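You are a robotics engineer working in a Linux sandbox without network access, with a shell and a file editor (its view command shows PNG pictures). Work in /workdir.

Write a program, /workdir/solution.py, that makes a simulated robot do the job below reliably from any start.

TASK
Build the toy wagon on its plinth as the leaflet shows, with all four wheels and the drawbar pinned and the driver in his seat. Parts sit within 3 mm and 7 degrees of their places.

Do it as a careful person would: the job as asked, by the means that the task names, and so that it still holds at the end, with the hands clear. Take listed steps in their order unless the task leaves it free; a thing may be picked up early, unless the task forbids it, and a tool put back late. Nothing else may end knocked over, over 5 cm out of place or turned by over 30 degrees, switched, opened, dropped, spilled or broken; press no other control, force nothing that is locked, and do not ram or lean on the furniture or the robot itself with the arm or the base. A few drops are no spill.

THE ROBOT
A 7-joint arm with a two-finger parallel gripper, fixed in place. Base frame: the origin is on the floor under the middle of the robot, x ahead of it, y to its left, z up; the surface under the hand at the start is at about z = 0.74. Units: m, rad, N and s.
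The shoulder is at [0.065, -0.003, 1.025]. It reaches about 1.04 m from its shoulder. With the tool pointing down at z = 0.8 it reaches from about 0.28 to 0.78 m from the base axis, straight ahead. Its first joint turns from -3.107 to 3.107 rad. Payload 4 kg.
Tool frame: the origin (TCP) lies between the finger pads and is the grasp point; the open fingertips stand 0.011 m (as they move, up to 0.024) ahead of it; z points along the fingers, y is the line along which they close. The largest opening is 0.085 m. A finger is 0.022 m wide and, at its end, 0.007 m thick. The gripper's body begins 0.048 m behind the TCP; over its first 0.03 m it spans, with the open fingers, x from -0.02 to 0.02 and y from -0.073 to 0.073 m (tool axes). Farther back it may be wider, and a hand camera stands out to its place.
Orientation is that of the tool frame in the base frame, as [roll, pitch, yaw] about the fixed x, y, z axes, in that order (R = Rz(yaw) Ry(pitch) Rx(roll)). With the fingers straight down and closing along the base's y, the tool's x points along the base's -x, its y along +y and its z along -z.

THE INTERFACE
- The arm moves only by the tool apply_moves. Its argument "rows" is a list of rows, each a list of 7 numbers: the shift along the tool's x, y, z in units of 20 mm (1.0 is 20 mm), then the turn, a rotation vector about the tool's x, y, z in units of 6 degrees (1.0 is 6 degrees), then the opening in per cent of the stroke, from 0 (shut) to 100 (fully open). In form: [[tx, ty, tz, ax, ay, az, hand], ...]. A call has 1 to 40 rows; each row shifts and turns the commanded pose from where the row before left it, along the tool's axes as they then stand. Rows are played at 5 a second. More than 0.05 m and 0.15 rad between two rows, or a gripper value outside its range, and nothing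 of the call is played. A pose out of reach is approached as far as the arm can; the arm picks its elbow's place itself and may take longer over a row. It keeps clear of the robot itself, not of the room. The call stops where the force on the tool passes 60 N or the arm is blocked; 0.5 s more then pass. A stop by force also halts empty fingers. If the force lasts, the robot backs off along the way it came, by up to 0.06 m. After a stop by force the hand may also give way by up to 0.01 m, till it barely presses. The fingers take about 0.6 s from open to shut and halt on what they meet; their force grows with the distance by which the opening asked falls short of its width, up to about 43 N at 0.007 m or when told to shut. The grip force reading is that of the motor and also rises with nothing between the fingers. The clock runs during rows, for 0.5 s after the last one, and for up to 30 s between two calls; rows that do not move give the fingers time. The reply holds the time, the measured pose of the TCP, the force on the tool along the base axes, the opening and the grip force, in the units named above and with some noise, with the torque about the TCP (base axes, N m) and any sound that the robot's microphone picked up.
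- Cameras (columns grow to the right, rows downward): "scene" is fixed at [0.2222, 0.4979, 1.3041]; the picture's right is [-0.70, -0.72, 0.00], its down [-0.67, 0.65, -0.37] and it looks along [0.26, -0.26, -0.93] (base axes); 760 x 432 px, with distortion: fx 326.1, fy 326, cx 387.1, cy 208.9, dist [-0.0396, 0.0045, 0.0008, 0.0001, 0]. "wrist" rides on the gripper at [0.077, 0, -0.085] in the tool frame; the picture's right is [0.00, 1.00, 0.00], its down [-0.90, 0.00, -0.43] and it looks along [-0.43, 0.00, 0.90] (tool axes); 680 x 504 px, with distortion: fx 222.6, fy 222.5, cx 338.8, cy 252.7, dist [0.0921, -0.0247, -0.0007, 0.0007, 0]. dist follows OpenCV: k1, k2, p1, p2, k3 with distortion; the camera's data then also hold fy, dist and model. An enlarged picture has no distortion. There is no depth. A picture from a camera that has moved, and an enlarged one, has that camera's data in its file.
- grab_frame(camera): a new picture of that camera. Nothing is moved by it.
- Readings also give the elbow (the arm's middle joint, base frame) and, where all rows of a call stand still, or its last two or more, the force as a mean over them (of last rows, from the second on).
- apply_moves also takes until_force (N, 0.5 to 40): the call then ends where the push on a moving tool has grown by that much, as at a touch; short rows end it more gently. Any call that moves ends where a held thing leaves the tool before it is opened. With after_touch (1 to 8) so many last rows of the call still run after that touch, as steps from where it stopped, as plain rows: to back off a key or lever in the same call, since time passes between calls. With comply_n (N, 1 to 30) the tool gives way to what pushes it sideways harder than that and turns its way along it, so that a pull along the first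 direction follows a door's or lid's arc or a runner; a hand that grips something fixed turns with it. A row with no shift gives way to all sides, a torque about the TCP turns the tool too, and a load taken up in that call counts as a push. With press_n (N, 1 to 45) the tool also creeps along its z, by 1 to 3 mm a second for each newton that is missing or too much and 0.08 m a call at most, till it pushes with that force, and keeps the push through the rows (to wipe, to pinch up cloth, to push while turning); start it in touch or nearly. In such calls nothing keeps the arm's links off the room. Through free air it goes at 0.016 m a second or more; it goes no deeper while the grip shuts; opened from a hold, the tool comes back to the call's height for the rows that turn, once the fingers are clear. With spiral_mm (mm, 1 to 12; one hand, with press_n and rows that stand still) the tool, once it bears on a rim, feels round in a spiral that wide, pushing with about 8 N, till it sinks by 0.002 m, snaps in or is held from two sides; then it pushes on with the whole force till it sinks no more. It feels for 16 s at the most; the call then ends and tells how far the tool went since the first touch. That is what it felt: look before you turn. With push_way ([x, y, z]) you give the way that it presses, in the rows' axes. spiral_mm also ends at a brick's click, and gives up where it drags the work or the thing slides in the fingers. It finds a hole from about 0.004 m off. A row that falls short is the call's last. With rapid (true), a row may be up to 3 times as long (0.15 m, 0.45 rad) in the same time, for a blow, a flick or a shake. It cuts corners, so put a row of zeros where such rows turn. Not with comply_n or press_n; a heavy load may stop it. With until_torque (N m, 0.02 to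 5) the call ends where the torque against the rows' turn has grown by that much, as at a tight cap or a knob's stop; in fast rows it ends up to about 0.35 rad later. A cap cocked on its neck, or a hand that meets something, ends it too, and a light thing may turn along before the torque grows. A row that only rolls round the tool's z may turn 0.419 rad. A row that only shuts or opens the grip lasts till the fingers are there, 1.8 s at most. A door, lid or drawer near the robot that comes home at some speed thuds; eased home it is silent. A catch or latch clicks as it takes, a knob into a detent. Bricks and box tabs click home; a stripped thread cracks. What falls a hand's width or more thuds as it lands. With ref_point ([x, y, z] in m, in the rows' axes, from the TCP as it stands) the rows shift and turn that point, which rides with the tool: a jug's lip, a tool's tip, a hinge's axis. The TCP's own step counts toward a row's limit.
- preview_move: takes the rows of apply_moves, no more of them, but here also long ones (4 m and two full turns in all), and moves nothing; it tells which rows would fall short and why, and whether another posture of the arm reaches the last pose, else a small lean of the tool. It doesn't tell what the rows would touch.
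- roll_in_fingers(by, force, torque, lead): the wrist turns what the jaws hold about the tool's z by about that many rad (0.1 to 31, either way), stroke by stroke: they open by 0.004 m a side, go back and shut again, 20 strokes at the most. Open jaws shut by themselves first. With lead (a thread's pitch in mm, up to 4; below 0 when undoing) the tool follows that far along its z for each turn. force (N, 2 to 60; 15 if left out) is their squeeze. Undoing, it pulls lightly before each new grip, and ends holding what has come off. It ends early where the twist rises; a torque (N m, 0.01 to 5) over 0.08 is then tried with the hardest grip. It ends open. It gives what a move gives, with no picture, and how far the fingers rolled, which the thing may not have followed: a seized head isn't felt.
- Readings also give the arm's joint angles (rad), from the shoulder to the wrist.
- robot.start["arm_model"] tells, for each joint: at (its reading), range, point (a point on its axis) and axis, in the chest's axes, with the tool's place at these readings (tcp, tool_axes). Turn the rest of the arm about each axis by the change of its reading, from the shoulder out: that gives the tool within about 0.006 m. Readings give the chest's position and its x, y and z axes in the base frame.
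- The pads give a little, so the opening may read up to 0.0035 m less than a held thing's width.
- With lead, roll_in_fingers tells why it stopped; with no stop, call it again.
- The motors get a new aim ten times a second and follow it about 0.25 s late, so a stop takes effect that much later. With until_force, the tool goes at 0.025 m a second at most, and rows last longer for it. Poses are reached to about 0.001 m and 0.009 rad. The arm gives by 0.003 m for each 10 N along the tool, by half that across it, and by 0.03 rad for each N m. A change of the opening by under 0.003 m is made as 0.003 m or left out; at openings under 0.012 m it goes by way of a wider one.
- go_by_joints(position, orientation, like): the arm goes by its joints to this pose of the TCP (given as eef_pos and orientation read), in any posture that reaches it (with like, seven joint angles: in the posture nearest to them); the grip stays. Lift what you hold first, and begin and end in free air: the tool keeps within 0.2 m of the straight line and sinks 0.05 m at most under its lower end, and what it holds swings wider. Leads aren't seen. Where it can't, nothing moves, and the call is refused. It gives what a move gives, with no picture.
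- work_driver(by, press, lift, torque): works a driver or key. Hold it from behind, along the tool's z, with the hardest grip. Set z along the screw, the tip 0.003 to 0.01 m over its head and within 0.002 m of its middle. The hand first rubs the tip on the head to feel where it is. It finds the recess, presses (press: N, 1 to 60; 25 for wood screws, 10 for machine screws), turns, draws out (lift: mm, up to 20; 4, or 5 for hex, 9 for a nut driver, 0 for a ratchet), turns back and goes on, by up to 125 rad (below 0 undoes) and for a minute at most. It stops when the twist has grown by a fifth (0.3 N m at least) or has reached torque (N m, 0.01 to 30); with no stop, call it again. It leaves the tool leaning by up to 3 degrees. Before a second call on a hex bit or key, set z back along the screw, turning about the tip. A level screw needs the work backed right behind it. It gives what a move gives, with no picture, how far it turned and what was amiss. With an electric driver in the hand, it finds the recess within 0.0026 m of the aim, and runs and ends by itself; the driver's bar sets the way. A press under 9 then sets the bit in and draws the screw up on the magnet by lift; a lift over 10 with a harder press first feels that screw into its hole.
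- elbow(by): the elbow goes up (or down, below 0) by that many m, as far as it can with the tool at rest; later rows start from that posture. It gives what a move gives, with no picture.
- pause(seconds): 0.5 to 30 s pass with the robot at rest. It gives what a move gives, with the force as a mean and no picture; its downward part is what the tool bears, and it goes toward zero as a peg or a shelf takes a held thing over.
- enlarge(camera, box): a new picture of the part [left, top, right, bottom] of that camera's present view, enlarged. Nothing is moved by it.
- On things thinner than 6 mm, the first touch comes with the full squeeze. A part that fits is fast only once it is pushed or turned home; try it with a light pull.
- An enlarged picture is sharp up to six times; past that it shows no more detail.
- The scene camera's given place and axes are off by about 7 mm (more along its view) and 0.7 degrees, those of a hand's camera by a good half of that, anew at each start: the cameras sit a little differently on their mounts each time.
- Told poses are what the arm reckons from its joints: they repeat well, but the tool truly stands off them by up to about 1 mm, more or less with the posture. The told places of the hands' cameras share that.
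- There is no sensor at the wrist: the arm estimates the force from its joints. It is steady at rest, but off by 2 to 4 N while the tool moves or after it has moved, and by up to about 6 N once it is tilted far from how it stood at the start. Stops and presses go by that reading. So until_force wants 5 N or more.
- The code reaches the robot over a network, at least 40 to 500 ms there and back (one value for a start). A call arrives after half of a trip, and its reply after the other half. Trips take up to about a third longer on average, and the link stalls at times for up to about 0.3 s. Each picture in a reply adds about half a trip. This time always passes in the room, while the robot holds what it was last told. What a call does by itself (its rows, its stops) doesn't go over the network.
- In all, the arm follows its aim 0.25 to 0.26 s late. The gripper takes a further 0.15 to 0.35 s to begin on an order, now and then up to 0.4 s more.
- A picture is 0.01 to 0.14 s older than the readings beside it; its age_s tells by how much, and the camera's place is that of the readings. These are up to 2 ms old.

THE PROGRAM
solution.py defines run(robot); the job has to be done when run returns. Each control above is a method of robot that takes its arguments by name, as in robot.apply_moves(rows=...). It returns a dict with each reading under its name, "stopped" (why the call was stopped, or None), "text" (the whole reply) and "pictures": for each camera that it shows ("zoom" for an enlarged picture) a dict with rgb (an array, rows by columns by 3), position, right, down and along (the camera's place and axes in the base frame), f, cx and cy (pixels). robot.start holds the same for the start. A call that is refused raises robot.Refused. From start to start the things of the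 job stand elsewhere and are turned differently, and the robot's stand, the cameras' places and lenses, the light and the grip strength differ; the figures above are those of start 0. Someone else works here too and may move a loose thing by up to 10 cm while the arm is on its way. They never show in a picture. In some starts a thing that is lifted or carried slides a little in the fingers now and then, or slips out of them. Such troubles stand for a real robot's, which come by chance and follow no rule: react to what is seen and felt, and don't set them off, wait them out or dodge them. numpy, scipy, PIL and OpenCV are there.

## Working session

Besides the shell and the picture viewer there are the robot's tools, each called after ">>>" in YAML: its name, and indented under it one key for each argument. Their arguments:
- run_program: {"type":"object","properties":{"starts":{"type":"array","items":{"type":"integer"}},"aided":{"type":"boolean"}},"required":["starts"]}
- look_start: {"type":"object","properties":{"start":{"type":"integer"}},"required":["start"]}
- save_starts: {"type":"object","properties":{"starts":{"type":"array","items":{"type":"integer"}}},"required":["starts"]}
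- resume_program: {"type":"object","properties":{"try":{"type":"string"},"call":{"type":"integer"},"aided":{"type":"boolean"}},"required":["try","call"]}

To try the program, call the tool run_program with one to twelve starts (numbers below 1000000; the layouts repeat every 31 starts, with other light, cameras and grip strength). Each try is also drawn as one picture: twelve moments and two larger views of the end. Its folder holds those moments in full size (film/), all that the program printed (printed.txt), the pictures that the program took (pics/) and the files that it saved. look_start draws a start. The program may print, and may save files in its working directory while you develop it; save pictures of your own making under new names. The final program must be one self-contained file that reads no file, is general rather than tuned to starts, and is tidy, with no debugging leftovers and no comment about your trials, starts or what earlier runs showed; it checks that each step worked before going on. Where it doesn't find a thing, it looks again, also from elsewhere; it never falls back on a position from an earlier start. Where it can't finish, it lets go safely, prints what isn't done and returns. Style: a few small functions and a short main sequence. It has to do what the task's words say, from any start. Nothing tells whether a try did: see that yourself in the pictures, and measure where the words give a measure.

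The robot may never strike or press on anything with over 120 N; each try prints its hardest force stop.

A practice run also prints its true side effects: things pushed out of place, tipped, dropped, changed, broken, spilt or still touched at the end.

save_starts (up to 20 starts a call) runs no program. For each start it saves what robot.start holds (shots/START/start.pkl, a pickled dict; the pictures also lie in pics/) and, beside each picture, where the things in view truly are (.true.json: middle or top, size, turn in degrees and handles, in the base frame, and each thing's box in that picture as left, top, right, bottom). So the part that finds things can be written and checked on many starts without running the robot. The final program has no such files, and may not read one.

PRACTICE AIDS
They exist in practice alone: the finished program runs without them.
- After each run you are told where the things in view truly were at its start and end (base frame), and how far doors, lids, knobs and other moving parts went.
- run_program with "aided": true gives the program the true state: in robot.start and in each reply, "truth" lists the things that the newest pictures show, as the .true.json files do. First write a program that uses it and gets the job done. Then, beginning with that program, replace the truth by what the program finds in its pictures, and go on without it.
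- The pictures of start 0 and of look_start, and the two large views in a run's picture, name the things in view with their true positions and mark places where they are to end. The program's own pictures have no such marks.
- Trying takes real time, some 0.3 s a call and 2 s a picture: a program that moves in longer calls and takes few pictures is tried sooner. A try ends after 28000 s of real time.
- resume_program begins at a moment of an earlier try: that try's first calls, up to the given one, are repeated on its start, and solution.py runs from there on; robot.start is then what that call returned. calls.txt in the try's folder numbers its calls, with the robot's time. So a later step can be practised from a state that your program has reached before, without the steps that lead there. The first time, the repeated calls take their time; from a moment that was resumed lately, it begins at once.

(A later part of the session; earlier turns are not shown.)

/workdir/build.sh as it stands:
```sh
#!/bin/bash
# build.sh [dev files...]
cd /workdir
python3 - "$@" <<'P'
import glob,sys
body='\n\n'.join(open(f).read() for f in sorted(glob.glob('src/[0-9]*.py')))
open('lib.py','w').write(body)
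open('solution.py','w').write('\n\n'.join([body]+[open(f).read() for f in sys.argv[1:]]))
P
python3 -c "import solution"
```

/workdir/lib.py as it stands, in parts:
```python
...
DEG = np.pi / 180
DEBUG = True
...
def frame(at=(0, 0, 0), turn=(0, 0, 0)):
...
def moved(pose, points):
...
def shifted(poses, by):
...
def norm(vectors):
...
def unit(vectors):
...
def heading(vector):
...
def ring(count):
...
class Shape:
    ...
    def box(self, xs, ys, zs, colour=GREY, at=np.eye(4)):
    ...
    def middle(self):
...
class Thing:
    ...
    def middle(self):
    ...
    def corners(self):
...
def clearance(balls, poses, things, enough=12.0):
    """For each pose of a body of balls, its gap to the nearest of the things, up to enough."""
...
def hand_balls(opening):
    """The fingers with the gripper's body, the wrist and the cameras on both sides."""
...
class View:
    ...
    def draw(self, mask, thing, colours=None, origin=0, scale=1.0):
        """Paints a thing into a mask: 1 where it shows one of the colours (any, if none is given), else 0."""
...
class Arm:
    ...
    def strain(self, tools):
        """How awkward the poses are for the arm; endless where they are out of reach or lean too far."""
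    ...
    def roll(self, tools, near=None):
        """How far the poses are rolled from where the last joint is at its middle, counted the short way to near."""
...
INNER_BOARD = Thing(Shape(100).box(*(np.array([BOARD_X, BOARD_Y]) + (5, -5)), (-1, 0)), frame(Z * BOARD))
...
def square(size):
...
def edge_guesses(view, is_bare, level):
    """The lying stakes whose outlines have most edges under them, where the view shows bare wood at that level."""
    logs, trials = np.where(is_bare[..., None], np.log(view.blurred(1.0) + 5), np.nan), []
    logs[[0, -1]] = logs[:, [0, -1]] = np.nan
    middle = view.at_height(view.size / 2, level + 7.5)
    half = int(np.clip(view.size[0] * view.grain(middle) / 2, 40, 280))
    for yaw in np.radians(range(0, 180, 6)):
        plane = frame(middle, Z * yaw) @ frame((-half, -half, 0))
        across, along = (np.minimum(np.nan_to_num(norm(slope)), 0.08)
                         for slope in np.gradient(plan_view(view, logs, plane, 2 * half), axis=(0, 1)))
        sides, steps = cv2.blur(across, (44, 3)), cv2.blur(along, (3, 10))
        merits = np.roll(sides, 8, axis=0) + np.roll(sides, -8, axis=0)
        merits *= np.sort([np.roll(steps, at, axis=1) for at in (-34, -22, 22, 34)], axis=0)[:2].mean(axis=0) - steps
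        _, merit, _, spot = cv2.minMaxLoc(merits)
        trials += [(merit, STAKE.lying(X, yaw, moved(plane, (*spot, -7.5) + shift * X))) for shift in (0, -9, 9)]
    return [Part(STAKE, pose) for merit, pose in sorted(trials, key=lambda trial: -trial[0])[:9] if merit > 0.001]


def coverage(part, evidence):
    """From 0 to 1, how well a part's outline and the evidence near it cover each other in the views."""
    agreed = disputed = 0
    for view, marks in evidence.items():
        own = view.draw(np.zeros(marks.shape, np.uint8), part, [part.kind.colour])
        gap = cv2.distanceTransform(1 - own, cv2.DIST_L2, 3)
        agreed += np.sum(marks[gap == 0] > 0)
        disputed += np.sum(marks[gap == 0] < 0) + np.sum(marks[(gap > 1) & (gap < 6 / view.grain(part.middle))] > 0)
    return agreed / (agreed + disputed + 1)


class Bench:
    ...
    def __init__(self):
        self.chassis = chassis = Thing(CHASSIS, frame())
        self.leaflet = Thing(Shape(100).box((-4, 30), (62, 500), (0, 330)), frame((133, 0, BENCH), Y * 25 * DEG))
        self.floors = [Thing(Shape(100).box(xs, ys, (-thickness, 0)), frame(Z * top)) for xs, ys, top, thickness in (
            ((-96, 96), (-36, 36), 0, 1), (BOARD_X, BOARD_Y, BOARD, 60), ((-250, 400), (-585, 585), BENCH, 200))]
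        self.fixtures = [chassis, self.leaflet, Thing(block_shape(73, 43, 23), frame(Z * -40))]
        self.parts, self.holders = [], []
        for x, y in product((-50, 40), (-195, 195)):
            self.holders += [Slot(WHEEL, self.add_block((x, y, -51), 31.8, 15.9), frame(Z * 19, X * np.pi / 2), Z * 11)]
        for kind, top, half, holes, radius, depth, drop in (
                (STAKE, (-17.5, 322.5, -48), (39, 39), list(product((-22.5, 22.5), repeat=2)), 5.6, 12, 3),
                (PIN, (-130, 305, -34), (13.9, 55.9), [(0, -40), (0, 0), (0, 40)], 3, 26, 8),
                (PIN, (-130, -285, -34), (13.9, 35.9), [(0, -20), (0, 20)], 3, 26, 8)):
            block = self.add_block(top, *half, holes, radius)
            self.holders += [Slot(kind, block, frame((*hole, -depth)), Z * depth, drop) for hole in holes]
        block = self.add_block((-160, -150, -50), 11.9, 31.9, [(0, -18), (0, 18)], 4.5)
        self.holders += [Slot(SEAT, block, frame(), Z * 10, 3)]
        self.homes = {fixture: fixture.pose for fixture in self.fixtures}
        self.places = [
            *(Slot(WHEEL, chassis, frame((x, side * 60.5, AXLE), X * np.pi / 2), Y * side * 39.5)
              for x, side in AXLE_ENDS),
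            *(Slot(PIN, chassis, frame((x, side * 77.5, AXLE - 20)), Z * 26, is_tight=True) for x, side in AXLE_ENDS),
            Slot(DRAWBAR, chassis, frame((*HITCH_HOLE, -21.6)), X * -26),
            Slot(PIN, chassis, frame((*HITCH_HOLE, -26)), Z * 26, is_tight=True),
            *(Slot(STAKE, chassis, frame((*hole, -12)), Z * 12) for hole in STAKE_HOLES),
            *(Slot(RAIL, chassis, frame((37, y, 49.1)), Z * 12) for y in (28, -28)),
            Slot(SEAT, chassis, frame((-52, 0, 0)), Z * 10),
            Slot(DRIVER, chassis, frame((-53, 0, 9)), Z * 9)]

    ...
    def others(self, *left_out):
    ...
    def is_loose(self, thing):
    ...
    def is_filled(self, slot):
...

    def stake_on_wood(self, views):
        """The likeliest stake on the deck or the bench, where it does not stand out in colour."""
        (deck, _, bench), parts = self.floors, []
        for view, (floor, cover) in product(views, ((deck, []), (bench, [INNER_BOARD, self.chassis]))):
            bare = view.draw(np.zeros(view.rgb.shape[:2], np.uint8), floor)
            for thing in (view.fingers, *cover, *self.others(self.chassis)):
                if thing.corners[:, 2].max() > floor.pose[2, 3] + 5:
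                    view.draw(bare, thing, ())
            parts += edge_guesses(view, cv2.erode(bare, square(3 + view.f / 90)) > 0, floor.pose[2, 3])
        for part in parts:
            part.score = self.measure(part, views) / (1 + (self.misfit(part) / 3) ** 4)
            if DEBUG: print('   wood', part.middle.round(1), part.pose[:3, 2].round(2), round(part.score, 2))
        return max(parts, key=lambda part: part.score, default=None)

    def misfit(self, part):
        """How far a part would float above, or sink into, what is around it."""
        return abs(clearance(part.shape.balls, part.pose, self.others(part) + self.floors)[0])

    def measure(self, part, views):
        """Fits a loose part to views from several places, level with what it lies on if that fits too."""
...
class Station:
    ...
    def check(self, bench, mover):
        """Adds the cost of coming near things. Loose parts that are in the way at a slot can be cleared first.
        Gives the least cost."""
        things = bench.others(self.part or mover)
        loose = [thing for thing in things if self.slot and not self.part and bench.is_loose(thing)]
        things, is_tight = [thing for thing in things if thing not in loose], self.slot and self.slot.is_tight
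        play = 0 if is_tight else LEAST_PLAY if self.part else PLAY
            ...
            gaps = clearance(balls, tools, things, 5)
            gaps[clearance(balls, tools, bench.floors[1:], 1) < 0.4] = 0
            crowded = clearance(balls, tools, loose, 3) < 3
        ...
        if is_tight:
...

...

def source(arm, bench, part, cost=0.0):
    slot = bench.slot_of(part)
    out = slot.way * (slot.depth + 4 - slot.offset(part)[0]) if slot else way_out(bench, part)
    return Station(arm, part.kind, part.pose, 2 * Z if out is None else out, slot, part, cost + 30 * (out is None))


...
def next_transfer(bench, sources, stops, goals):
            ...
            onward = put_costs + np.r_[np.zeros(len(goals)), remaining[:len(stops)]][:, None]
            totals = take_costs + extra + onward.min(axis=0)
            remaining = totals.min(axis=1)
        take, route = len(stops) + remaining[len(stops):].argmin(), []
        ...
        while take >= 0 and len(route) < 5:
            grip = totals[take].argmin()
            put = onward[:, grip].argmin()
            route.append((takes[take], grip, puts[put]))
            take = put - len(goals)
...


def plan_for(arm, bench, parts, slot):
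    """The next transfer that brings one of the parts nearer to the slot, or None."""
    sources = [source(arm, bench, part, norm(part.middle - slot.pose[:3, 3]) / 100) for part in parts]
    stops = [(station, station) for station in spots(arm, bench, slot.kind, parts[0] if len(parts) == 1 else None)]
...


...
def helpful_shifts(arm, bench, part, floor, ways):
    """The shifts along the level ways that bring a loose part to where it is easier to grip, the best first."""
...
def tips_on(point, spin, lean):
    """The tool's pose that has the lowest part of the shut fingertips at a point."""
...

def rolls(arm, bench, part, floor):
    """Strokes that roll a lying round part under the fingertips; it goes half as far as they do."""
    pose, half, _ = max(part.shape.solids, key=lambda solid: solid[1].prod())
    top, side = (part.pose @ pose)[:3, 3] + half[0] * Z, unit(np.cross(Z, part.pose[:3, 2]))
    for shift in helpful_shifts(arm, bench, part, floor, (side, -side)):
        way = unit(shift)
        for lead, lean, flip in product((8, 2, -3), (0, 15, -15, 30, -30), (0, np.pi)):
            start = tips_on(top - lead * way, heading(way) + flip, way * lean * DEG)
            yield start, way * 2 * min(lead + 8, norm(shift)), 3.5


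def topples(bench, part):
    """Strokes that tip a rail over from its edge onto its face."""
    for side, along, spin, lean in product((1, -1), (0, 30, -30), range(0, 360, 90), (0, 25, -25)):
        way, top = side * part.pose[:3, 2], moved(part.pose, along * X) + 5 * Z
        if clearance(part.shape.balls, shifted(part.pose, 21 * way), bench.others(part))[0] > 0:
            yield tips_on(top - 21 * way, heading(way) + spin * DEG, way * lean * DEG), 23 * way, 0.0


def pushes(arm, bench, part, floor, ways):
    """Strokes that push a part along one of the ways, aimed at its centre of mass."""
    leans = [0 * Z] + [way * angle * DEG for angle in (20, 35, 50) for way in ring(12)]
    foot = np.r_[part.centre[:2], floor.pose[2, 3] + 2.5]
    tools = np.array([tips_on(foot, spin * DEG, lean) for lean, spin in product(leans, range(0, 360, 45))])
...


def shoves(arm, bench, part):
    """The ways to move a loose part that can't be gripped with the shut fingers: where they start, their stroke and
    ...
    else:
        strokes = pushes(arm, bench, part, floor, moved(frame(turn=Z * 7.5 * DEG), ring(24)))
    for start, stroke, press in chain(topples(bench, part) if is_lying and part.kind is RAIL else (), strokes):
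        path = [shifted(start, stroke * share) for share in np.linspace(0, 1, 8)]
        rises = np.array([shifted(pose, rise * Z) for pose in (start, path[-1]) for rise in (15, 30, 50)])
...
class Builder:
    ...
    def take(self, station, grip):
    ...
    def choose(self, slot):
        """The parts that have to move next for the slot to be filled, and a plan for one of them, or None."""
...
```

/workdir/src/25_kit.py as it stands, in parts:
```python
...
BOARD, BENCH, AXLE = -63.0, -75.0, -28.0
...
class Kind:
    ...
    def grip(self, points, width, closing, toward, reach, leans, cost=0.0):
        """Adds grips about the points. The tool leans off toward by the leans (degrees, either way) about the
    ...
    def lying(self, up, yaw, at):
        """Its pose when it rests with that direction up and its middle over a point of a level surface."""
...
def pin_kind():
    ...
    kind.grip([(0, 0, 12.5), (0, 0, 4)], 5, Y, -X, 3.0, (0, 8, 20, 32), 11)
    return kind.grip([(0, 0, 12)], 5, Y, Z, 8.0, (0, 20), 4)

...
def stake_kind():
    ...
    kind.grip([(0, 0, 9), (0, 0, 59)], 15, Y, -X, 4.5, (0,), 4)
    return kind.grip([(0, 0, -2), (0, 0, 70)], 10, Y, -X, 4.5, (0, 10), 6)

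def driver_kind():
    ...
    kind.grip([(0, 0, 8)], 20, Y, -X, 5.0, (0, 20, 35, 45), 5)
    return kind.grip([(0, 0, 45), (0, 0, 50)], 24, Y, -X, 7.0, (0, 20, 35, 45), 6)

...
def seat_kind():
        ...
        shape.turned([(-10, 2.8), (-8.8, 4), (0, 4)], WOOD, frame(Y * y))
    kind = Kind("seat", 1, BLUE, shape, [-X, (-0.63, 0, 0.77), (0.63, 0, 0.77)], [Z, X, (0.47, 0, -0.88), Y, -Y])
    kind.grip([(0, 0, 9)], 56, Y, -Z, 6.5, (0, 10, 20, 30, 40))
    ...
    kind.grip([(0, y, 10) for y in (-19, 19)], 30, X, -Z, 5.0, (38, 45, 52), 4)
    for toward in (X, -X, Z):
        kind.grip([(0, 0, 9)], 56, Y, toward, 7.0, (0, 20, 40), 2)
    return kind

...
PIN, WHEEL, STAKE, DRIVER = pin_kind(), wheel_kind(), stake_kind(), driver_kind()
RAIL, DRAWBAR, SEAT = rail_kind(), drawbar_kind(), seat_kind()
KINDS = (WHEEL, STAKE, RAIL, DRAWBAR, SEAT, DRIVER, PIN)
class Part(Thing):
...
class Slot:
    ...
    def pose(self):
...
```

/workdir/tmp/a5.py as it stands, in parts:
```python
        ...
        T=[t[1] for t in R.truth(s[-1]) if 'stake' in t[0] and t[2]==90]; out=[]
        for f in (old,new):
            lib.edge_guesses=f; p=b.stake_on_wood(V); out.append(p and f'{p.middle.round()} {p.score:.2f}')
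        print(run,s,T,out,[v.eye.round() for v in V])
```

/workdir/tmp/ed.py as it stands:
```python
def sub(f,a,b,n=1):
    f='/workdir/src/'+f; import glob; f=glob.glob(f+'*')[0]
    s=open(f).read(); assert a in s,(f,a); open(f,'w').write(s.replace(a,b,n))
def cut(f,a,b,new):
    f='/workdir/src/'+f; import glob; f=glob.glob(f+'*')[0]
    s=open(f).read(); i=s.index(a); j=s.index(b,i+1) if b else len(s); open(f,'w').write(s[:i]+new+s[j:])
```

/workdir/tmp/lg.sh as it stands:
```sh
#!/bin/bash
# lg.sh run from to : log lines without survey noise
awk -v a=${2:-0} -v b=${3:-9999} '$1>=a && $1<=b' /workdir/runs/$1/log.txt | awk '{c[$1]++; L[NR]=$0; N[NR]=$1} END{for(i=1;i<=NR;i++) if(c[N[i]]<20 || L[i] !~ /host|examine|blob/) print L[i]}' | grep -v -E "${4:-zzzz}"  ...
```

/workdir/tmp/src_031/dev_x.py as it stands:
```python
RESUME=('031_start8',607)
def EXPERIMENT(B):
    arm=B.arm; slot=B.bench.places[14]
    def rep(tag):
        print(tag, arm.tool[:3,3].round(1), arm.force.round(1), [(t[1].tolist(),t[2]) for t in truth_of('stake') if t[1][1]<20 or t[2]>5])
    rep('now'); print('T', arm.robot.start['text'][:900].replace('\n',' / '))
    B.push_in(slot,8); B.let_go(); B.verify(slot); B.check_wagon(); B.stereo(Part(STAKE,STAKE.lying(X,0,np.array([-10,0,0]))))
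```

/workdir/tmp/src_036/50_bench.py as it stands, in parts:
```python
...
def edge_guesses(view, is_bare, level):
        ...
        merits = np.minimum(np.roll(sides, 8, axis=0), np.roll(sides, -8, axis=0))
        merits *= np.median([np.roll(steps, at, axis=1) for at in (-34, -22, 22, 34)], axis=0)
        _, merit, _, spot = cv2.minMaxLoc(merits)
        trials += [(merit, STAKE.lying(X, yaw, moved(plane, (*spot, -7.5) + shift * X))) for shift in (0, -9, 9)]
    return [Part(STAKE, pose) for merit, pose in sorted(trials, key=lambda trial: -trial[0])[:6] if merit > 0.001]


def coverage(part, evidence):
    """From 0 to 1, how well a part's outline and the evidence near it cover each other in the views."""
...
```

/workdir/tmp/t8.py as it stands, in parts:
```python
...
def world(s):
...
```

```bash
cd /workdir/tmp && export OMP_NUM_THREADS=1; cat > e5.py <<'E'
from ed import *
cut('50','        merits *= np.sort(','def coverage(','''        merits *= np.median([np.roll(steps, at, axis=1) for at in (-34, -22, 22, 34)], axis=0)
        _, merit, _, spot = cv2.minMaxLoc(merits)
        trials.append((merit, STAKE.lying(X, yaw, moved(plane, (*spot, -7.5)))))
    return [pose for merit, pose in sorted(trials, key=lambda trial: -trial[0])[:5] if merit > 0.001]


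''')
cut('50','    def stake_on_wood','    def misfit','''    def stake_on_wood(self, views):
        """The likeliest stake on the deck or the bench, where it does not stand out in colour."""
        (deck, _, bench), poses, parts = self.floors, [], []
        for view, (floor, cover) in product(views, ((deck, []), (bench, [INNER_BOARD, self.chassis]))):
            bare = view.draw(np.zeros(view.rgb.shape[:2], np.uint8), floor)
            for thing in (view.fingers, *cover, *self.others(self.chassis)):
                if thing.corners[:, 2].max() > floor.pose[2, 3] + 5:
                    view.draw(bare, thing, ())
            poses += edge_guesses(view, cv2.erode(bare, square(3 + view.f / 90)) > 0, floor.pose[2, 3])
        for _ in range(2):
            parts = [Part(STAKE, pose) for pose in poses]
            for part in parts:
                part.score = self.measure(part, views) / (1 + (self.misfit(part) / 3) ** 4)
            parts.sort(key=lambda part: -part.score)
            poses = [part.pose @ frame(Z * along) for part in parts[:2] for along in range(-21, 22, 7)]
        if DEBUG and parts: print('   wood', parts[0].middle.round(1), parts[0].pose[:3, 2].round(2), round(parts[0].score, 2))
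        return parts[0] if parts else None

''')
E
python3 e5.py && ../build.sh; sed -i 's/for f in (old,new)/for f in (new,)/; s/,\[v.eye.round() for v in V\]//' a5.py; python3 a5.py | sed 's/array//g';  python3 t9.py 10:592,594,596,598 10:666,668,670,672 28:525,527,529,531 034_start8:613,615,617,619 | sed -E 's/array|np.float64//g' | cut -c1-200
```

```text
034_start8 [621, 623] [([-14. ,  14.2,   6.9])] ['[-1. 10. 20.] 0.53']
034_start8 [625, 627] [([-14. ,  14.2,   6.9])] ['[119.  53. -54.] 0.40']
034_start8 [629, 631] [([-14. ,  14.2,   6.9])] ['[ 111. -144.  -48.] 0.15']
034_start8 [633, 635] [([-14. ,  14.2,   6.9])] ['[129. -99. -62.] 0.35']
034_start8 [637, 639] [([-14. ,  14.2,   6.9])] ['[-237.  211.  -54.] 0.39']
034_start8 [641, 643] [([-14. ,  14.2,   6.9])] ['[-17.  16.   7.] 0.72']
036_start26 [727, 729] [([19. , -2.9,  8. ])] ['[19. -3.  7.] 0.69']
036_start26 [731, 733] [([19. , -2.9,  8. ])] ['[19. -3.  7.] 0.93']
036_start26 [750, 752] [([19. , -2.9,  8. ])] ['[19. -3.  7.] 0.82']
10:592,594,596,598 ['stake'] 18s new [('stake', ([119., 138., -68.]), ([1.  , 0.01, 0.  ]), (0.82))] doubts []
10:666,668,670,672 ['stake'] 16s new [('stake', ([121., 138., -68.]), ([ 1.  , -0.05,  0.  ]), (0.69))] doubts [(([ 138., -614.,  -72.]), (0.05))]
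28:525,527,529,531 ['stake'] 17s new [] doubts [(([120., 233., -68.]), (0.6)), (([ 43., -44.,   5.]), (0.12)), (([-65., -27.,   2.]), (0.06))]
034_start8:613,615,617,619 ['stake'] 29s new [('stake', ([-14.,  14.,   7.]), ([ 1.  ,  0.04, -0.  ]), (0.63))] doubts [(([ 40., -30., -32.]), (0.22)), (([ 42., -39., -42.]), (0.07))]
     stake [ 34. -46. -28.] 4.5 [0.02, 0.01, 0.02, 0.01, 0.02, 0.02, 0.01, 0.01]
     stake [ 31. -49. -19.] 4.5 [0.01, 0.01, 0.01, 0.19, 0.22, 0.22, 0.08, 0.15]
```

```bash
cd /workdir/tmp && export OMP_NUM_THREADS=1; cat > e6.py <<'E'
from ed import *
sub('25','''    return kind.grip([(0, 0, 12)], 5, Y, Z, 8.0, (0, 20), 4)''','''    kind.grip([(0, y, 23) for y in (-7, 0, 7)], 46, Z, -X, 3.5, (0,), 12)
    return kind.grip([(0, 0, 12)], 5, Y, Z, 8.0, (0, 20), 4)''')
sub('25','''    return kind.grip([(0, 0, -2), (0, 0, 70)]''','''    kind.grip([(0, y, 34) for y in (-7, 0, 7)], 68, Z, -X, 4.0, (0,), 5)
    return kind.grip([(0, 0, -2), (0, 0, 70)]''')
sub('25','''    return kind.grip([(0, 0, 45), (0, 0, 50)]''','''    kind.grip([(0, y, 26.5) for y in (-7, 0, 7)], 53, Z, -X, 5.0, (0,), 6)
    return kind.grip([(0, 0, 45), (0, 0, 50)]''')
cut('60','def topples(','def pushes(','''def topples(bench, part):
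    """Strokes that tip a rail over from its edge, or the seat from its end."""
    height = np.ptp(part.corners[:, 2])
    for side, along, spin, lean in product((-1, 1), (0, 0.25, -0.25), range(0, 360, 90), (0, 25, -25)):
        way, aside = side * part.pose[:3, 2], along * np.ptp(part.shape.corners[:, 0]) * part.pose[:3, 0]
        back = 16 - ((part.corners - part.middle) @ way).min()
        if clearance(part.shape.balls, shifted(part.pose, height * way), bench.others(part))[0] > 0:
            start = part.middle + aside + height / 4 * Z - back * way
            yield tips_on(start, heading(way) + spin * DEG, way * lean * DEG), (back + height / 3 - 4) * way, 0.0


''')
sub('60','''    else:
        strokes = pushes(arm, bench, part, floor, moved(frame(turn=Z * 7.5 * DEG), ring(24)))
    for start, stroke, press in chain(topples(bench, part) if is_lying and part.kind is RAIL else (), strokes):''','''    else:
        strokes = chain(topples(bench, part) if abs(part.pose[2, 1]) > 0.9 else (),
                        pushes(arm, bench, part, floor, moved(frame(turn=Z * 7.5 * DEG), ring(24))))
    for start, stroke, press in strokes:''')
sub('60','''gaps[clearance(balls, tools, bench.floors[1:], 1) < 0.4] = 0''','''gaps[clearance(balls, tools, bench.floors[1:], 1) < (0.3 if self.part else 0.7)] = 0''')
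E
python3 e6.py && ../build.sh; cat t8.py | head -40
```

```text
import sys,os; sys.path.insert(0,'/workdir/tmp')
from lay import *
def world(s):
    arm,T,_=layout(s); B=Builder(arm); b=B.bench
    b.parts=[Part(h.kind,h.pose) for h in b.holders if h.kind in (WHEEL,STAKE)]
    for n,c,tilt,yaw in T:
        k=next((k for k in (PIN,RAIL,DRAWBAR,SEAT,DRIVER) if k.name in n),None)
        if not k: continue
        p=frame(turn=Z*yaw*DEG)@frame(turn=X*tilt*DEG) if k in(PIN,DRIVER) else frame(turn=Z*(yaw+90)*DEG)
        part=Part(k,shifted(p,c-moved(p,k.shape.middle))); r=b.rested(part)
        if r is not None: part.pose=r
        b.parts.append(part)
    return B
def dry(B,verbose=False):
    b=B.bench; n=0; notes=[]
    for slot in b.places:
      for k in range(8):
        if b.is_filled(slot): break
        parts,tr=B.choose(slot)
        if not parts: notes.append('(missing %s)'%slot.kind.name); b.parts.append(Part(slot.kind,slot.pose)); break
        if tr is None:
            t=time.time(); sh=next(((p,x) for p in parts if b.is_loose(p) and (x:=next(shoves(B.arm,b,p),None))),None)
            if sh:
                p,(st,sf,pr)=sh; sf=sf/2 if pr else sf-5*unit(sf); notes.append('SHOVE %s %s by %s z %s %.0fs'%(p.kind.name,p.middle[:2].round(),sf[:2].round(),st[:3,2].round(1),time.time()-t)); p.pose=shifted(p.pose,sf); continue
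            notes.append('NO PLAN %s for %d %s'%(parts[0].kind.name,b.places.index(slot),[(p.middle.round().tolist(),p.pose[:3,2].round(1).tolist()) for p in parts])); b.parts.remove(parts[0]); continue
        a,g,e=tr; n+=1; c=a.costs[:,g].min(),e.costs[:,g].min()
        if verbose or max(c)>13: notes.append('%s%s g%d %s %.0f>%s %.0f'%('ASIDE ' if a.kind is not slot.kind else '',a.kind.name,g,a.part.middle[:2].round().astype(int),c[0],e.pose[:2,3].round().astype(int),c[1]))
        a.part.pose=e.slot.pose if e.slot else e.pose
    return n,notes
if __name__=='__main__':
  lib.DEBUG=False
  for s in map(int,sys.argv[1:]):
    t=time.time(); n,notes=dry(world(s)); print(s,n,'%.0fs'%(time.time()-t),'; '.join(notes),flush=True)
```

```bash
cd /workdir/tmp && export OMP_NUM_THREADS=1; python3 -c "
from ed import *
sub('60','(back + height / 3 - 4) * way','(back + height / 2 - 8) * way')"; ../build.sh; cat > mc4.py <<'E'
from t8 import *
import multiprocessing as mp
# mc4.py kindname count : closed virtual loop (choose -> transfer with noise) for a dropped part, random layouts
lib.DEBUG=False
kind=next(k for k in KINDS if sys.argv[1] in k.name); N=int(sys.argv[2])
def setup(r):
    lay=int(r.integers(31)); B=world(lay); b=B.bench
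    upto=max(i for i,s in enumerate(b.places) if s.kind is kind) if kind is not PIN else int(r.integers(4,8))
    b.parts=[Part(s.kind,s.pose) for s in b.places[:upto]]
    b.parts+=[Part(h.kind,h.pose) for h in b.holders if h.kind is STAKE][:max(0,min(4,13-upto))]
    while True:
        x,y,a=r.uniform(-205,95),np.clip(r.normal(0,220),-420,420),r.uniform(0,360)
        up=kind.ups[r.integers(len(kind.ups))] if kind in(SEAT,DRIVER,RAIL,WHEEL) else kind.ups[0] if kind is not PIN or r.random()<.5 else kind.ups[3]
        deck=abs(x)<90 and abs(y)<30
        p=Part(kind,kind.lying(up,a*DEG,np.array([x,y,0 if deck else BOARD])))
        if len(sys.argv)>3: p=Part(kind,kind.lying(kind.ups[kind is DRIVER],90*DEG,np.array([r.uniform(118,124),r.uniform(-420,420),BENCH]))); break
        gap=lambda q:clearance(p.shape.balls,q,b.others(b.chassis if deck else None))[0]
        if gap(p.pose)>0.3 and (deck or abs(y)>45 or abs(x)>100): break
    b.parts.append(p); return B,p,upto,lay
def one(seed):
    r=np.random.default_rng(seed); B,p,upto,lay=setup(r); b=B.bench; slot=b.places[upto]; info=f"{seed}:L{lay}{p.middle.round().astype(int).tolist()}{p.pose[2,:3].round(1).tolist()}".replace(' ','').replace('.0',''); hist=''
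    for k in range(9):
        if b.is_filled(slot): return info,hist,True
        p.pose=frame(p.middle+r.normal(size=3)*(1,1,.1),r.normal(size=3)*(.2,.2,1)*DEG)@shifted(p.pose,-p.middle) if b.is_loose(p) else p.pose
        parts,tr=B.choose(slot)
        if tr is None or tr[0].costs[:,tr[1]].min()>25:
            s=next(shoves(B.arm,b,p),None)
            if s is not None:
                hist+='s'
                if not kind.is_round and abs(p.pose[2,1])>.9 and s[0][2,3]+s[0][2,2]*24>p.middle[2]: hist+='!'; p.pose=kind.lying(kind.ups[kind is SEAT],heading(p.pose[:3,0]),np.r_[(p.middle+s[1]*.6)[:2],p.corners[:,2].min()])
                else: p.pose=shifted(p.pose,s[1]/2 if s[2] else s[1]-5*unit(s[1]))
                continue
            if tr is None: break
            hist+='r'
        a,g,e=tr; hist+='t'; a.part.pose=e.slot.pose if e.slot else e.pose
    return info,hist,False
if __name__=='__main__':
    t=time.time()
    with mp.Pool(2) as P: Rr=P.map(one,range(N),1)
    from collections import Counter
    print(kind.name,dict(Counter(h for _,h,ok in Rr if ok)),'%.0fs'%(time.time()-t)); print('  FAIL',' '.join(i+h for i,h,ok in Rr if not ok)[:900])
E
sed -i 's/kind.ups\[kind is DRIVER\]/kind.ups[int(kind is DRIVER)]/; s/kind.ups\[kind is SEAT\]/kind.ups[int(kind is SEAT)]/' mc4.py
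timeout 560 sh -c 'python3 mc4.py seat 80; python3 mc4.py stake 16 gutter'
```

```text
seat {'t': 24, 'stt': 6, 'tt': 27, 's!t': 4, 'ss!tt': 1, 'st': 1, 's!tt': 1, 'ss!t': 1} 95s
  FAIL 0:L26[-124,141,-50][0.5,0,-0.9] 15:L28[40,-315,-50][0.5,0,-0.9]s 17:L22[-141,4,-48][-1,0,0] 20:L27[-82,-108,-50][0.5,0,-0.9]s 26:L26[39,-95,-50][0.5,0,-0.9]s 29:L28[-166,-50,-48][-1,0,0]s 32:L27[-33,-6,18][-0.6,0,0.8] 36:L11[-131,38,-35][0,-1,0] 37:L4[-6,-289,-50][0.5,0,-0.9]s 41:L20[25,-2,28][0,-1,0] 42:L2[-177,-286,-50][0.5,0,-0.9]s 45:L28[-46,30,15][1,0,0] 47:L3[21,-418,-50][0.5,0,-0.9]ss 56:L11[-200,394,-50][0.5,0,-0.9] 57:L2[-118,173,-50][0.5,0,-0.9]s
stake {'tt': 7, 'rtt': 1, 'stt': 1} 9s
  FAIL 0:L26[123,347,-68][1,0,0] 6:L13[124,112,-68][1,0,0] 7:L29[120,314,-68][1,0,0] 9:L13[122,349,-68][1,0,0] 11:L4[119,360,-68][1,0,0] 13:L27[118,375,-68][1,0,0] 14:L4[122,41,-68][1,0,0]
```

```bash
cd /workdir/tmp && export OMP_NUM_THREADS=1; python3 - <<'E'
from ed import *
sub('25','''    for toward in (X, -X, Z):
        kind.grip([(0, 0, 9)], 56, Y, toward, 7.0, (0, 20, 40), 2)
''','''    for x, z, _ in ring(20):
        kind.grip([(0, 0, 11 - 2 * z)], 56, Y, np.array([x, 0, z]), 3.5, (0,), 2)
''')
E
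../build.sh; cat > a6.py <<'E'
import sys; sys.argv=['','stake','1','g']
from mc4 import *
for seed in (0,6,7,11,14):
    B,p,upto,lay=setup(np.random.default_rng(seed)); b=B.bench; st=source(B.arm,b,p); c0=st.costs.copy(); print(seed,p.middle.round(),st.out,st.check(b,p))
    o=[]
    for i,g in zip(*np.nonzero(np.isfinite(c0)&(STAKE.widths==68))):
        t=st.tools[i,g]; cl=[clearance(hand_balls(73),t,[x],9)[0] for x in (b.leaflet,b.floors[1],b.floors[2])]; o.append((min(cl),t[:3,2].round(2),t[0,0].round(1),c0[i,g].round(1),np.round(cl,1)))
    for x in sorted(o,key=lambda x:-x[0])[:3]: print('   ',*x[1:])
E
python3 a6.py
```

```text
0 [123. 347. -68.] [0. 0. 2.] inf
    [ 0.71 -0.   -0.71] 0.7 29.1 [-0.2  1.9  2.8]
    [ 0.26 -0.   -0.97] -1.0 0.8 [-1.7  0.5  2.1]
    [ 0.5  -0.   -0.87] 0.9 1.8 [-0.1 -1.9 -0.3]
6 [124. 112. -68.] [0. 0. 2.] inf
    [ 0.71 -0.   -0.71] 0.7 29.5 [-1.2  2.8  2.8]
    [ 0.5  -0.   -0.87] -0.9 3.5 [-1.  -1.2 -0.3]
    [ 0.5  -0.   -0.87] 0.9 3.5 [-1.  -1.2 -0.3]
7 [120. 314. -68.] [0. 0. 2.] inf
    [ 0.71 -0.   -0.71] 0.7 4.3 [ 2.6 -0.2  2.8]
    [ 0.5  -0.   -0.87] 0.9 1.0 [-1.3  2.7  3.2]
    [ 0.5  -0.   -0.87] -0.9 1.0 [-1.3  2.7  3.2]
11 [119. 360. -68.] [0. 0. 2.] inf
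    [ 0.71 -0.   -0.71] 0.7 2.3 [ 3.4 -0.4  2.8]
    [ 0.5  -0.   -0.87] 0.9 1.7 [-0.5  1.9  3.2]
    [ 0.5  -0.   -0.87] -0.9 1.7 [-0.5  1.9  3.2]
14 [122.  41. -68.] [0. 0. 2.] inf
    [ 0.71 -0.   -0.71] 0.7 17.3 [0.7 1.1 2.8]
    [ 0.26 -0.   -0.97] -1.0 2.8 [-0.8 -0.5  2.1]
    [ 0.5  -0.   -0.87] 0.9 1.4 [ 0.9 -2.1 -0.3]
```

```bash
cd /workdir/tmp && export OMP_NUM_THREADS=1; python3 - <<'E'
from ed import *
sub('25','[(0, y, 34) for y in (-7, 0, 7)], 68, Z, -X, 4.0','[(0, y, 34) for y in (-8, -5, 5, 8)], 68, Z, -X, 3.5')
sub('50','box((-4, 30), (62, 500), (0, 330)), frame((133, 0, BENCH)','box((-3, 30), (62, 500), (0, 330)), frame((135, 0, BENCH)')
E
../build.sh; timeout 570 sh -c 'python3 mc4.py seat 100; python3 mc4.py stake 24 gutter; python3 mc4.py driver 16 gutter; python3 mc4.py stake 60; python3 mc4.py driver 50; python3 mc4.py rail 40; python3 mc4.py wheel 40; python3 mc4.py drawbar 30'
```

```text
seat {'t': 29, 'tt': 37, 'srttt': 1, 'ttt': 2, 's!t': 6, 'ss!tt': 1, 'sttt': 1, 's!tt': 1, 'stt': 5, 'ss!t': 1} 100s
  FAIL 0:L26[-124,141,-50][0.5,0,-0.9] 17:L22[-141,4,-48][-1,0,0] 26:L26[39,-95,-50][0.5,0,-0.9]s 29:L28[-166,-50,-48][-1,0,0] 32:L27[-33,-6,18][-0.6,0,0.8] 36:L11[-131,38,-35][0,-1,0] 37:L4[-6,-289,-50][0.5,0,-0.9]s 41:L20[25,-2,28][0,-1,0] 42:L2[-177,-286,-50][0.5,0,-0.9]s 56:L11[-200,394,-50][0.5,0,-0.9] 57:L2[-118,173,-50][0.5,0,-0.9]s 84:L20[65,-420,-50][0.5,0,-0.9]ss 89:L26[-116,-196,-50][0.5,0,-0.9] 90:L20[4,1,28][0,1,0] 96:L25[-150,-9,-48][1,0,0] 99:L29[-131,196,-50][0.5,0,-0.9]s
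stake {'rtt': 2, 'tt': 18, 'stt': 1} 12s
  FAIL 6:L13[124,112,-68][1,0,0] 14:L4[122,41,-68][1,0,0] 18:L27[124,54,-68][1,0,0]
driver {'rtt': 2, 'tt': 10} 13s
  FAIL 1:L14[120,-64,-64][1,0,0] 3:L25[119,-56,-64][1,0,0] 6:L13[124,112,-64][1,0,0] 14:L4[122,41,-64][1,0,0]
stake {'tt': 33, 't': 22} 24s
  FAIL 1:L14[80,73,-56][1,0,0] 16:L16[-19,-85,-56][1,0,0] 17:L22[-141,4,-56][1,0,0] 36:L11[-106,26,-56][1,0,0] 51:L11[-113,18,-56][1,0,0]
driver {'tt': 11, 't': 37, 'rtt': 1} 24s
  FAIL 41:L20[25,-2,11][1,0,0]
side rail {'s!t': 18, 't': 19, 'ss!t': 1} 14s
  FAIL 17:L22[-141,4,-58][0,0,1] 30:L3[30,420,-53][0,1,0]s
wheel {'t': 40} 3s
  FAIL 
drawbar {'t': 24, 'tt': 3, 'st': 1} 9s
  FAIL 1:L14[80,73,-58][0,0,1] 19:L18[73,91,-58][0,0,1]
```

```bash
cd /workdir/tmp && export OMP_NUM_THREADS=1; python3 - <<'E'
from ed import *
sub('25','''[-X, (-0.63, 0, 0.77), (0.63, 0, 0.77)], [Z, X,''','''[-X, X, (-0.63, 0, 0.77), (0.63, 0, 0.77)], [Z,''')
E
../build.sh; cat > a6.py <<'E'
import sys; sys.argv=['','stake','1']
from mc4 import *
for seed in (1,16,17,36):
    B,p,upto,lay=setup(np.random.default_rng(seed)); b=B.bench; st=source(B.arm,b,p); print(seed,p.middle.round(),p.pose[:3,2].round(2),st.out,st.check(b,p),[q.middle.round() for q in B.choose(b.places[upto])[0]], helpful_shifts(B.arm,b,p,b.floors[1],[p.pose[:3,2],-p.pose[:3,2],np.cross(Z,p.pose[:3,2]),-np.cross(Z,p.pose[:3,2])]))
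E
python3 a6.py;  timeout 500 python3 mc4.py seat 100
```

```text
1 [ 80.  73. -56.] [-0.95  0.32  0.  ] [21.21 21.21  2.  ] inf [array([ 80.,  73., -56.])] [array([-66.39,  22.2 ,   0.  ])]
16 [-19. -85. -56.] [-0.71  0.71  0.  ] [ 2.59 -9.66  2.  ] 3.0 [array([-19., -85., -56.])] [array([ 7.05, -7.09, -0.  ])]
17 [-141.    4.  -56.] [0.77 0.64 0.  ] [10.35 38.64  2.  ] inf [array([-141.,    4.,  -56.])] [array([-38.63,  45.91,   0.  ]), array([-53.56, -45.07,  -0.  ]), array([ 32.2 , -38.26,  -0.  ])]
36 [-106.   26.  -56.] [0.55 0.83 0.  ] [-7.76 28.98  2.  ] inf [array([-106.,   26.,  -56.])] [array([-50.1 ,  33.02,   0.  ]), array([-49.53, -75.15,  -0.  ])]
seat {'ttt': 9, 't': 33, 'tt': 33, 'stt': 3, 's!tt': 7, 'ss!tt': 2, 'sttt': 3, 'st': 3} 110s
  FAIL 17:L22[-141,4,-48][-1,0,0] 26:L26[39,-95,-50][0.5,0,-0.9]s 29:L28[-166,-50,-48][-1,0,0] 32:L27[-33,-6,15][1,0,0] 36:L11[-131,38,-35][0,-1,0] 41:L20[25,-2,28][0,-1,0] 90:L20[4,1,28][0,1,0]
```

```bash
cd /workdir/tmp && export OMP_NUM_THREADS=1; cat > a6.py <<'E'
import sys; sys.argv=['','stake','1']
from mc4 import *
lib.DEBUG=True
print(one(16))
B,p,upto,lay=setup(np.random.default_rng(16)); b=B.bench; print(B.choose(b.places[upto])[1])
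r=np.random.default_rng(16); B,p,upto,lay=setup(r); b=B.bench
p.pose=frame(p.middle+r.normal(size=3)*(1,1,.1),r.normal(size=3)*(.2,.2,1)*DEG)@shifted(p.pose,-p.middle)
st=source(B.arm,b,p); print(p.middle,st.out,st.check(b,p))
E
python3 a6.py
```

```text
('16:L16[-19,-85,-56][1,0,0]', '', False)
  route 27.5 [([5.0, -109.0, -56.0], 41, [-170.0, 124.0, -56.0]), ([-170.0, 124.0, -56.0], 19, [-8.0, -28.0, -12.0])]
(<lib.Station object at 0x7ffa8c0a9d00>, np.int64(41), <lib.Station object at 0x7ffa8c0aa600>)
[-17.38 -84.2  -55.68] [19.32  5.18  2.  ] inf
```

```bash
cd /workdir/tmp && export OMP_NUM_THREADS=1; python3 - <<'E'
from ed import *
cut('60','def rolls(','def topples(','''def rolls(arm, bench, part, floor):
    """Strokes that roll a lying round part under the fingertips; it goes half as far as they do."""
    solids = sorted(part.shape.solids, key=lambda solid: -solid[1].prod())
    radius, side = solids[0][1][0], unit(np.cross(Z, part.pose[:3, 2]))
    tops = [(part.pose @ pose)[:3, 3] + radius * Z for pose, half, _ in solids if half[0] == radius]
    for shift in helpful_shifts(arm, bench, part, floor, (side, -side)):
        way = unit(shift)
        for top, lead, lean, flip in product(tops, (8, 2, -3), (0, 15, -15, 30, -30, 45, -45), (0, np.pi)):
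            start = tips_on(top - lead * way, heading(way) + flip, way * lean * DEG)
            yield start, way * 2 * min(lead + 8, norm(shift)), 3.5


''')
cut('60','''    for start, stroke, press in strokes:''',None,'''    for start, stroke, press in strokes:
        path = np.array([shifted(start, stroke * share) for share in np.linspace(0, 1, 9)])
        rises = np.array([shifted(path, rise * Z) for rise in (0, 15, 30, 50)])
        if clearance(balls, rises[:, 0], things, 2).min() > 1 and clearance(balls, rises[1:, 0], [part], 3).min() > 2:
            is_free = (clearance(balls, rises, things, 2).reshape(4, -1) > 1) & (arm.strain(rises) < 12)
            share = (np.minimum.accumulate(is_free.all(axis=0)).sum() - 1) / 8
            if share == 1 or share * norm(stroke) > 14:
                yield start, stroke * share, press
''')
E
../build.sh; timeout 570 sh -c 'python3 mc4.py stake 150; python3 mc4.py linch 150'
```

```text
stake {'tt': 96, 't': 46, 'st': 1, 'stt': 1} 61s
  FAIL 1:L14[80,73,-56][1,0,0] 16:L16[-19,-85,-56][1,0,0] 17:L22[-141,4,-56][1,0,0] 36:L11[-106,26,-56][1,0,0] 51:L11[-113,18,-56][1,0,0] 135:L14[-121,-38,-56][1,0,0]
linchpin {'ttt': 50, 'tt': 94, 'ssstt': 1, 'stt': 1} 96s
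  FAIL 1:L14[80,73,-56][1,0,0] 36:L11[-52,79,-56][1,0,0] 58:L15[59,-420,-58][1,0,0.1]s 121:L8[-116,57,-58][1,0,0.1]ss
```

```bash
cd /workdir/tmp; ./lg.sh 036_start20 352 392 'host|examine|track|loose|wood' | head -16; echo; ./lg.sh 036_start10 388 470 'host|examine|track|loose|wood|stopped' | head -40
```

```text
 353 STEP 7 linchpin
 353 route 38.5 [([-11, 392, -56], 34, [-140, -378, -56]), ([-140, -378, -56], 11, [-130, 266, -52]), ([-130, 266, -60], 0, [-62, -78, -48])]
 358 blob linchpin [13.4 392.6 -56. ] [1. 0.03 -0. ] 0.96
 358 STEP 7 linchpin
 358 route 37.7 [([-10, 391, -56], 18, [-140, -378, -56]), ([-140, -378, -56], 11, [-130, 266, -52]), ([-130, 266, -60], 0, [-62, -78, -48])]
 364 shut 0 of 14 [0.2 -0.4 -0.4] [0.7 0.4 0.9]
 366 Setback: the fingers have missed the linchpin
 380 STEP 7 linchpin
 380 route 37.2 [([-104, 414, -56], 19, [-140, -378, -56]), ([-140, -378, -56], 11, [-131, -305, -52]), ([-131, -305, -60], 0, [-62, -78, -48])]
 384 blob linchpin [-80.5 405.2 -55.9] [1. -0.07 -0. ] 0.97
 384 STEP 7 linchpin
 384 route 37.1 [([-103, 411, -56], 19, [-140, -378, -56]), ([-140, -378, -56], 11, [-131, -305, -52]), ([-131, -305, -60], 0, [-62, -78, -48])]
 390 shut 13.9 of 14 [0.1 0. -0. ] [1.5 -0.1 1.5]

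 388 STEP 8 drawbar
 393 blob drawbar [-147.6 -14. -58.2] [0. -0. 1.] 0.83
 393 STEP 8 drawbar
 393 route 17 [([-146, 25, -58], 23, [-89, 0, -22])]
 399 shut 47.9 of 48 [0.1 -0.2 -0.5] [-0.4 -1.3 2.4]
 403 in hand [-0.4 0.3 -0.1] [0.3 -1.5 0.2] 0.89 1
 406 pushed [24.2 0.8 0.6] of 26 [-1.4 0.2 -1.6]
 408 in hand [-0.3 -0. -0.2] [-0.1 1.3 0.1] 0.87 1
 411 pushed [24.9 1.6 0.7] of 26 [-0.8 -1.5 -0.1]
 413 in hand [-0.5 0.4 -0.3] [0.1 1.5 0.2] 0.85 1
 416 pushed [25. 0.7 0.3] of 26 [-3.7 -0.2 -1.5]
 418 in hand [-0.1 0.4 -0.1] [-0. 1.9 -0.1] 0.88 1
 421 pushed [25.4 1.2 0.6] of 26 [0.1 -1.2 -0.7]
 423 in hand [-0.4 0.1 -0.1] [0.1 1.3 0.1] 0.86 1
 426 pushed [25.3 0.2 0.4] of 26 [-0.5 0.2 -2.2]
 428 in hand [-0.5 0.3 -0.1] [-0. 1.2 0.2] 0.85 1
 431 pushed [24.5 1.5 0.7] of 26 [-0.6 -0.5 -1.4]
 433 in hand [-0.5 0.6 -0.1] [-0. 2.2 -0.1] 0.87 1
 436 pushed [25.9 0.8 0.4] of 26 [-0.8 -0.5 -1.4]
 437 Setback: the drawbar does not go in
 459 blob drawbar [-170. 180. -58.2] [-0. 0. 1.] 0.86
 459 STEP 8 drawbar
 459 route 11 [([-131, 180, -58], 9, [-88, 0, -22])]
 463 blob drawbar [-170.2 180. -58.2] [-0. 0. 1.] 0.88
 463 STEP 8 drawbar
 463 route 11 [([-131, 180, -58], 9, [-88, 0, -22])]
 469 shut 16.1 of 16 [0.2 0.7 -0.7] [-0.7 -1.5 -1.7]
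```

```bash
cd /workdir/tmp && export OMP_NUM_THREADS=1; python3 - <<'E'
from ed import *
sub('60','''    while True:
        put_costs''','''    ways = norm(np.array([[(put.pose - take.pose)[:3, 3] for put in puts] for take in takes])) / 150
    while True:
        put_costs''')
sub('60','''            totals = take_costs + extra + onward.min(axis=0)
            remaining = totals.min(axis=1)''','''            totals = (take_costs + extra)[:, None] + ways[..., None] + onward
            remaining = totals.min(axis=(1, 2))''')
sub('60','''            grip = totals[take].argmin()
            put = onward[:, grip].argmin()
''','''            put, grip = np.unravel_index(totals[take].argmin(), onward.shape)
''')
sub('60','source(arm, bench, part, norm(part.middle - slot.pose[:3, 3]) / 100) for','source(arm, bench, part) for')
sub('60','def source(arm, bench, part, cost=0.0):','def source(arm, bench, part):')
sub('60','slot, part, cost + 30 * (out is None))','slot, part, 30 * (out is None))')
E
../build.sh; head -c 1500 ../runs/032_start8/log.txt; echo; head -c 1500 ../runs/033_start8/log.txt; cat ../src/dev_x.py; for d in ../runs/0{23,26,31,36}_start*; do awk '/STEP 14/{f=1} /STEP 16/{f=0} f&&/pushed/{printf "%s ", $0} /STEP 15/{if(f)printf "|| "}' $d/log.txt | sed -E 's/[0-9]+ +pushed//g; s/of 12.0//g; s/ +/ /g; s/\[ /[/g' | cut -c1-190 | sed "s|^|${d##*/} |" | grep '\[' ; done
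```

```text
 607 S [35.9 26.9 82.9] [-0.4  0.2  1. ] [([-8.9, -28.0, 21.9], 0), ([81.8, -27.3, 21.9], 0)] [] None
 608 k0 [36.  26.6 81.7] [-0.4 -0.7 -0.3] [([-8.9, -28.0, 21.9], 0), ([81.8, -27.3, 21.9], 0)] [] None
 609 k1 [36.2 27.4 80. ] [1.5 0.9 2.1] [([-8.9, -28.0, 21.9], 0), ([82.5, -28.0, 21.9], 0)] [] None
 610 k2 [36.2 26.7 78.4] [0.7 0.7 0.3] [([-8.9, -28.0, 21.9], 0), ([82.5, -28.0, 21.9], 0)] [] None
 611 k3 [36.2 26.7 77.3] [ 1.3 -0.2  0.6] [([-8.9, -28.0, 21.9], 0), ([82.5, -28.0, 21.9], 0)] [] None
 612 k4 [36.1 26.9 75.2] [ 0.6 -1.2  1.6] [([-8.9, -28.0, 21.9], 0), ([82.5, -28.0, 21.9], 0)] [] None
 613 k5 [35.9 26.9 74. ] [ 0.6 -0.4  1.1] [([-8.9, -28.0, 21.9], 0), ([82.5, -28.0, 21.9], 0)] [] None
 614 k6 [36.  26.8 72.6] [ 1.2 -0.1  0.3] [([-8.9, -28.0, 21.9], 0), ([82.5, -28.0, 21.9], 0)] [] None
 615 k7 [36.  27.  70.6] [ 2.1 -0.8  0.9] [([-8.9, -28.0, 21.9], 0), ([82.5, -28.0, 21.9], 0)] [] None
 616 k8 [36.3 27.2 69.8] [ 1.  -0.8  1.7] [([-8.9, -28.0, 21.9], 0), ([82.5, -28.0, 21.9], 0)] [] None

 608    pushed [1.6 0.4 0.1] of 12.0 [1.3 0.4 5.5]
 608 push [35.8 27.3 70.7] [1.3 0.4 5.5] [([-8.9, -28.0, 21.9], 0), ([82.5, -28.0, 21.9], 0)] 
 610    pushed [1.4 0.3 0.3] of 12.0 [0.1 0.4 3.2]
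 610 again [35.5 27.4 70.5] [0.1 0.4 3.2] [([-8.9, -28.0, 21.9], 0), ([82.5, -28.0, 21.9], 0)] 
 612       stopped: row 8: the force on the tool changed by as much a
 612    pushed [2.7 0.6 0.3] of 12.0 [ 0.8 -0.   3.7]
 612 again [36.1 27.2 71.8] [ 0.8 -0.   3.7] [([-8.9, -28.0, 21.9], 0), ([82.5, -28.0, 21.9], 0)] 
 614    pushed [2.8 0.2 0.4] of 12.0 [0.8 0.1 6.4]
 614 again [35.6 27.  71.9] [0.8 0.1 6.4] [([-8.9, -28.0, 21.9], 0), ([82.5, -28.0, 21.9], 0)] 
 616    pushed [2.7 0.5 0.5] of 12.0 [-0.2 -0.5  6.5]
 616 again [36.1 27.1 71.8] [-0.2 -0.5  6.5] [([-8.9, -28.0, 21.9], 0), ([82.5, -28.0, 21.9], 0)] 
RESUME=('031_start8',607)
def EXPERIMENT(B):
    slot=B.bench.places[14]
    B.push_in(slot,8); B.let_go(); B.verify(slot); build(B); B.withdraw(); print('END',len(B.bench.open_places()))
023_start4  [-0.1 0.5 0.3] [-0.8 0.8 3.3] || || [0.7 1.1 0.5] [-0.3 1.6 1.9] 
023_start6  [0.1 0.4 0.3] [-0.6 -0.1 2.1] || || [14.6 1.2 0.4] [-0.9 -0.1 3.9] [2.4 0.2 0.6] [-2.6 -0.2 6.9] [0.3 0.6 0.4] [-2.3 -0.3 7.6] 
023_start9  [0.2 0.3 0.5] [-2.5 -0.7 2.2] || || [0.4 0.2 0.3] [-2.6 0.4 3.1] 
026_start1  [0.7 0.7 0.4] [0.6 0.9 2.3] || || [-0.2 1.2 0.4] [0.6 1.7 -0.4] 
026_start12  [1.8 0.5 0.3] [-1.2 0.4 5.4] [0.5 0.6 0.2] [-1.5 0. 7.8] || || [0.3 0.4 0.4] [-0.5 0.9 4.9] 
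026_start19  [0.6 0.4 0.1] [-0.8 -0.9 -0.8] || [3.2 0.4 0.5] [-1.9 0.2 5.1] [2. 0.4 0.3] [-1.5 1.2 10.2] [0.7 0.9 0.2] [-0.5 -0.4 0.7] 
026_start27  [0.6 0.7 0.2] [0.7 2.4 5.7] || || || [0.7 0.4 0.3] [-0.5 2.2 4.8] 
026_start30  [0.6 0.8 0.4] [-2. -2.4 6.2] || || [-0.2 0.3 0.2] [0.2 -0.9 3.9] 
031_start11  [0.6 0.7 0.2] [-2.1 0.3 2.4] || || [0.8 0.3 0.5] [-0.8 0.6 1. ] 
031_start13  [0.8 0.4 0.2] [1.9 0.6 5.1] || || [2.3 1.7 0.6] [-1.5 0.2 6.9] [0.1 0.4 0.2] [1.9 0.1 8.9] 
031_start14  [1.6 0.8 0.2] [-2.1 1.1 5. ] [1.2 1.1 0.3] [-1.3 -0.7 10.9] || || [0.6 0.4 0.5] [-0.2 -0.4 2.1] 
031_start15  [-0.1 0.6 0.4] [0.9 1.1 3.7] || || [0.8 0.2 0.2] [0.1 0.7 4.6] 
031_start17  [0.7 0.8 0.2] [2.7 0.9 2.5] || || [0.6 0.9 0.4] [2.4 -0.2 3.7] 
031_start23  [0.4 0.2 0.2] [-1.5 0.8 4.3] || || [0.5 0.8 0.2] [-1.1 1. 2.4] 
031_start24  [1.1 0.3 0.3] [-1. -2.3 2.8] || || [0.7 0.2 0.3] [0.2 0.7 0.9] 
031_start3  [0.7 0.4 0.1] [-0. -0.2 3.7] || || [1.1 0.9 0.6] [-0.1 -0.8 4.7] 
031_start7  [1. 0.4 0.1] [-1.1 -1.7 2.9] || || [0.5 0.7 0.5] [-0.6 -1.9 0.6] 
031_start8  [2.2 0.6 0.6] [1.1 -0.6 8.1] [-0.3 0.6 0.2] [0.1 -0.5 8.3] || || [-0.1 0.7 0.3] [1.9 -1.2 2.7] || 
036_start0  [0.8 0.3 0.4] [-0.7 1.2 0.9] || || || || || || [0.8 0.6 0.4] [-1.5 0.8 1.9] 
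036_start16  [1.9 0.8 0.4] [-1.3 -1.1 1.6] [-2.5 0.3 0.1] [-0.5 -1.4 -0.5] [0.1 0.7 0.2] [1.3 0. -1.8] || || || || || [0.2 0.8 0.6] [-1.2 -1.9 -0.1] 
036_start20  [-0. 0.7 0.5] [-1. 1.7 1.9] || || [0.5 0.7 0.4] [1. 1.7 1.2] 
036_start21  [1. 0.5 0.1] [1.6 -1. 2.6] || || [0.7 0.2 0.2] [1. -1. 4.1] 
036_start22  [0.8 0.2 0.4] [-0.4 -1.6 1.6] || || || || [1.8 0.3 0.2] [-0.8 -2.2 5.5] [-0.4 0.8 0.3] [-0.9 -2.9 9. ] 
036_start25  [0.8 0.7 0.3] [-1.4 -0.9 3.1] || || [0.6 0.3 0.2] [-1.2 0.4 2.7] 
036_start26  [1.8 1.8 0.6] [-0.4 2.2 5.8] [-0.1 0.7 0.2] [-1.4 1.7 9.8] [-0.4 0.3 0.1] [-0.7 0.9 2.8] || || [-0.1 0.3 0.5] [0.6 0.7 4.4] 
```

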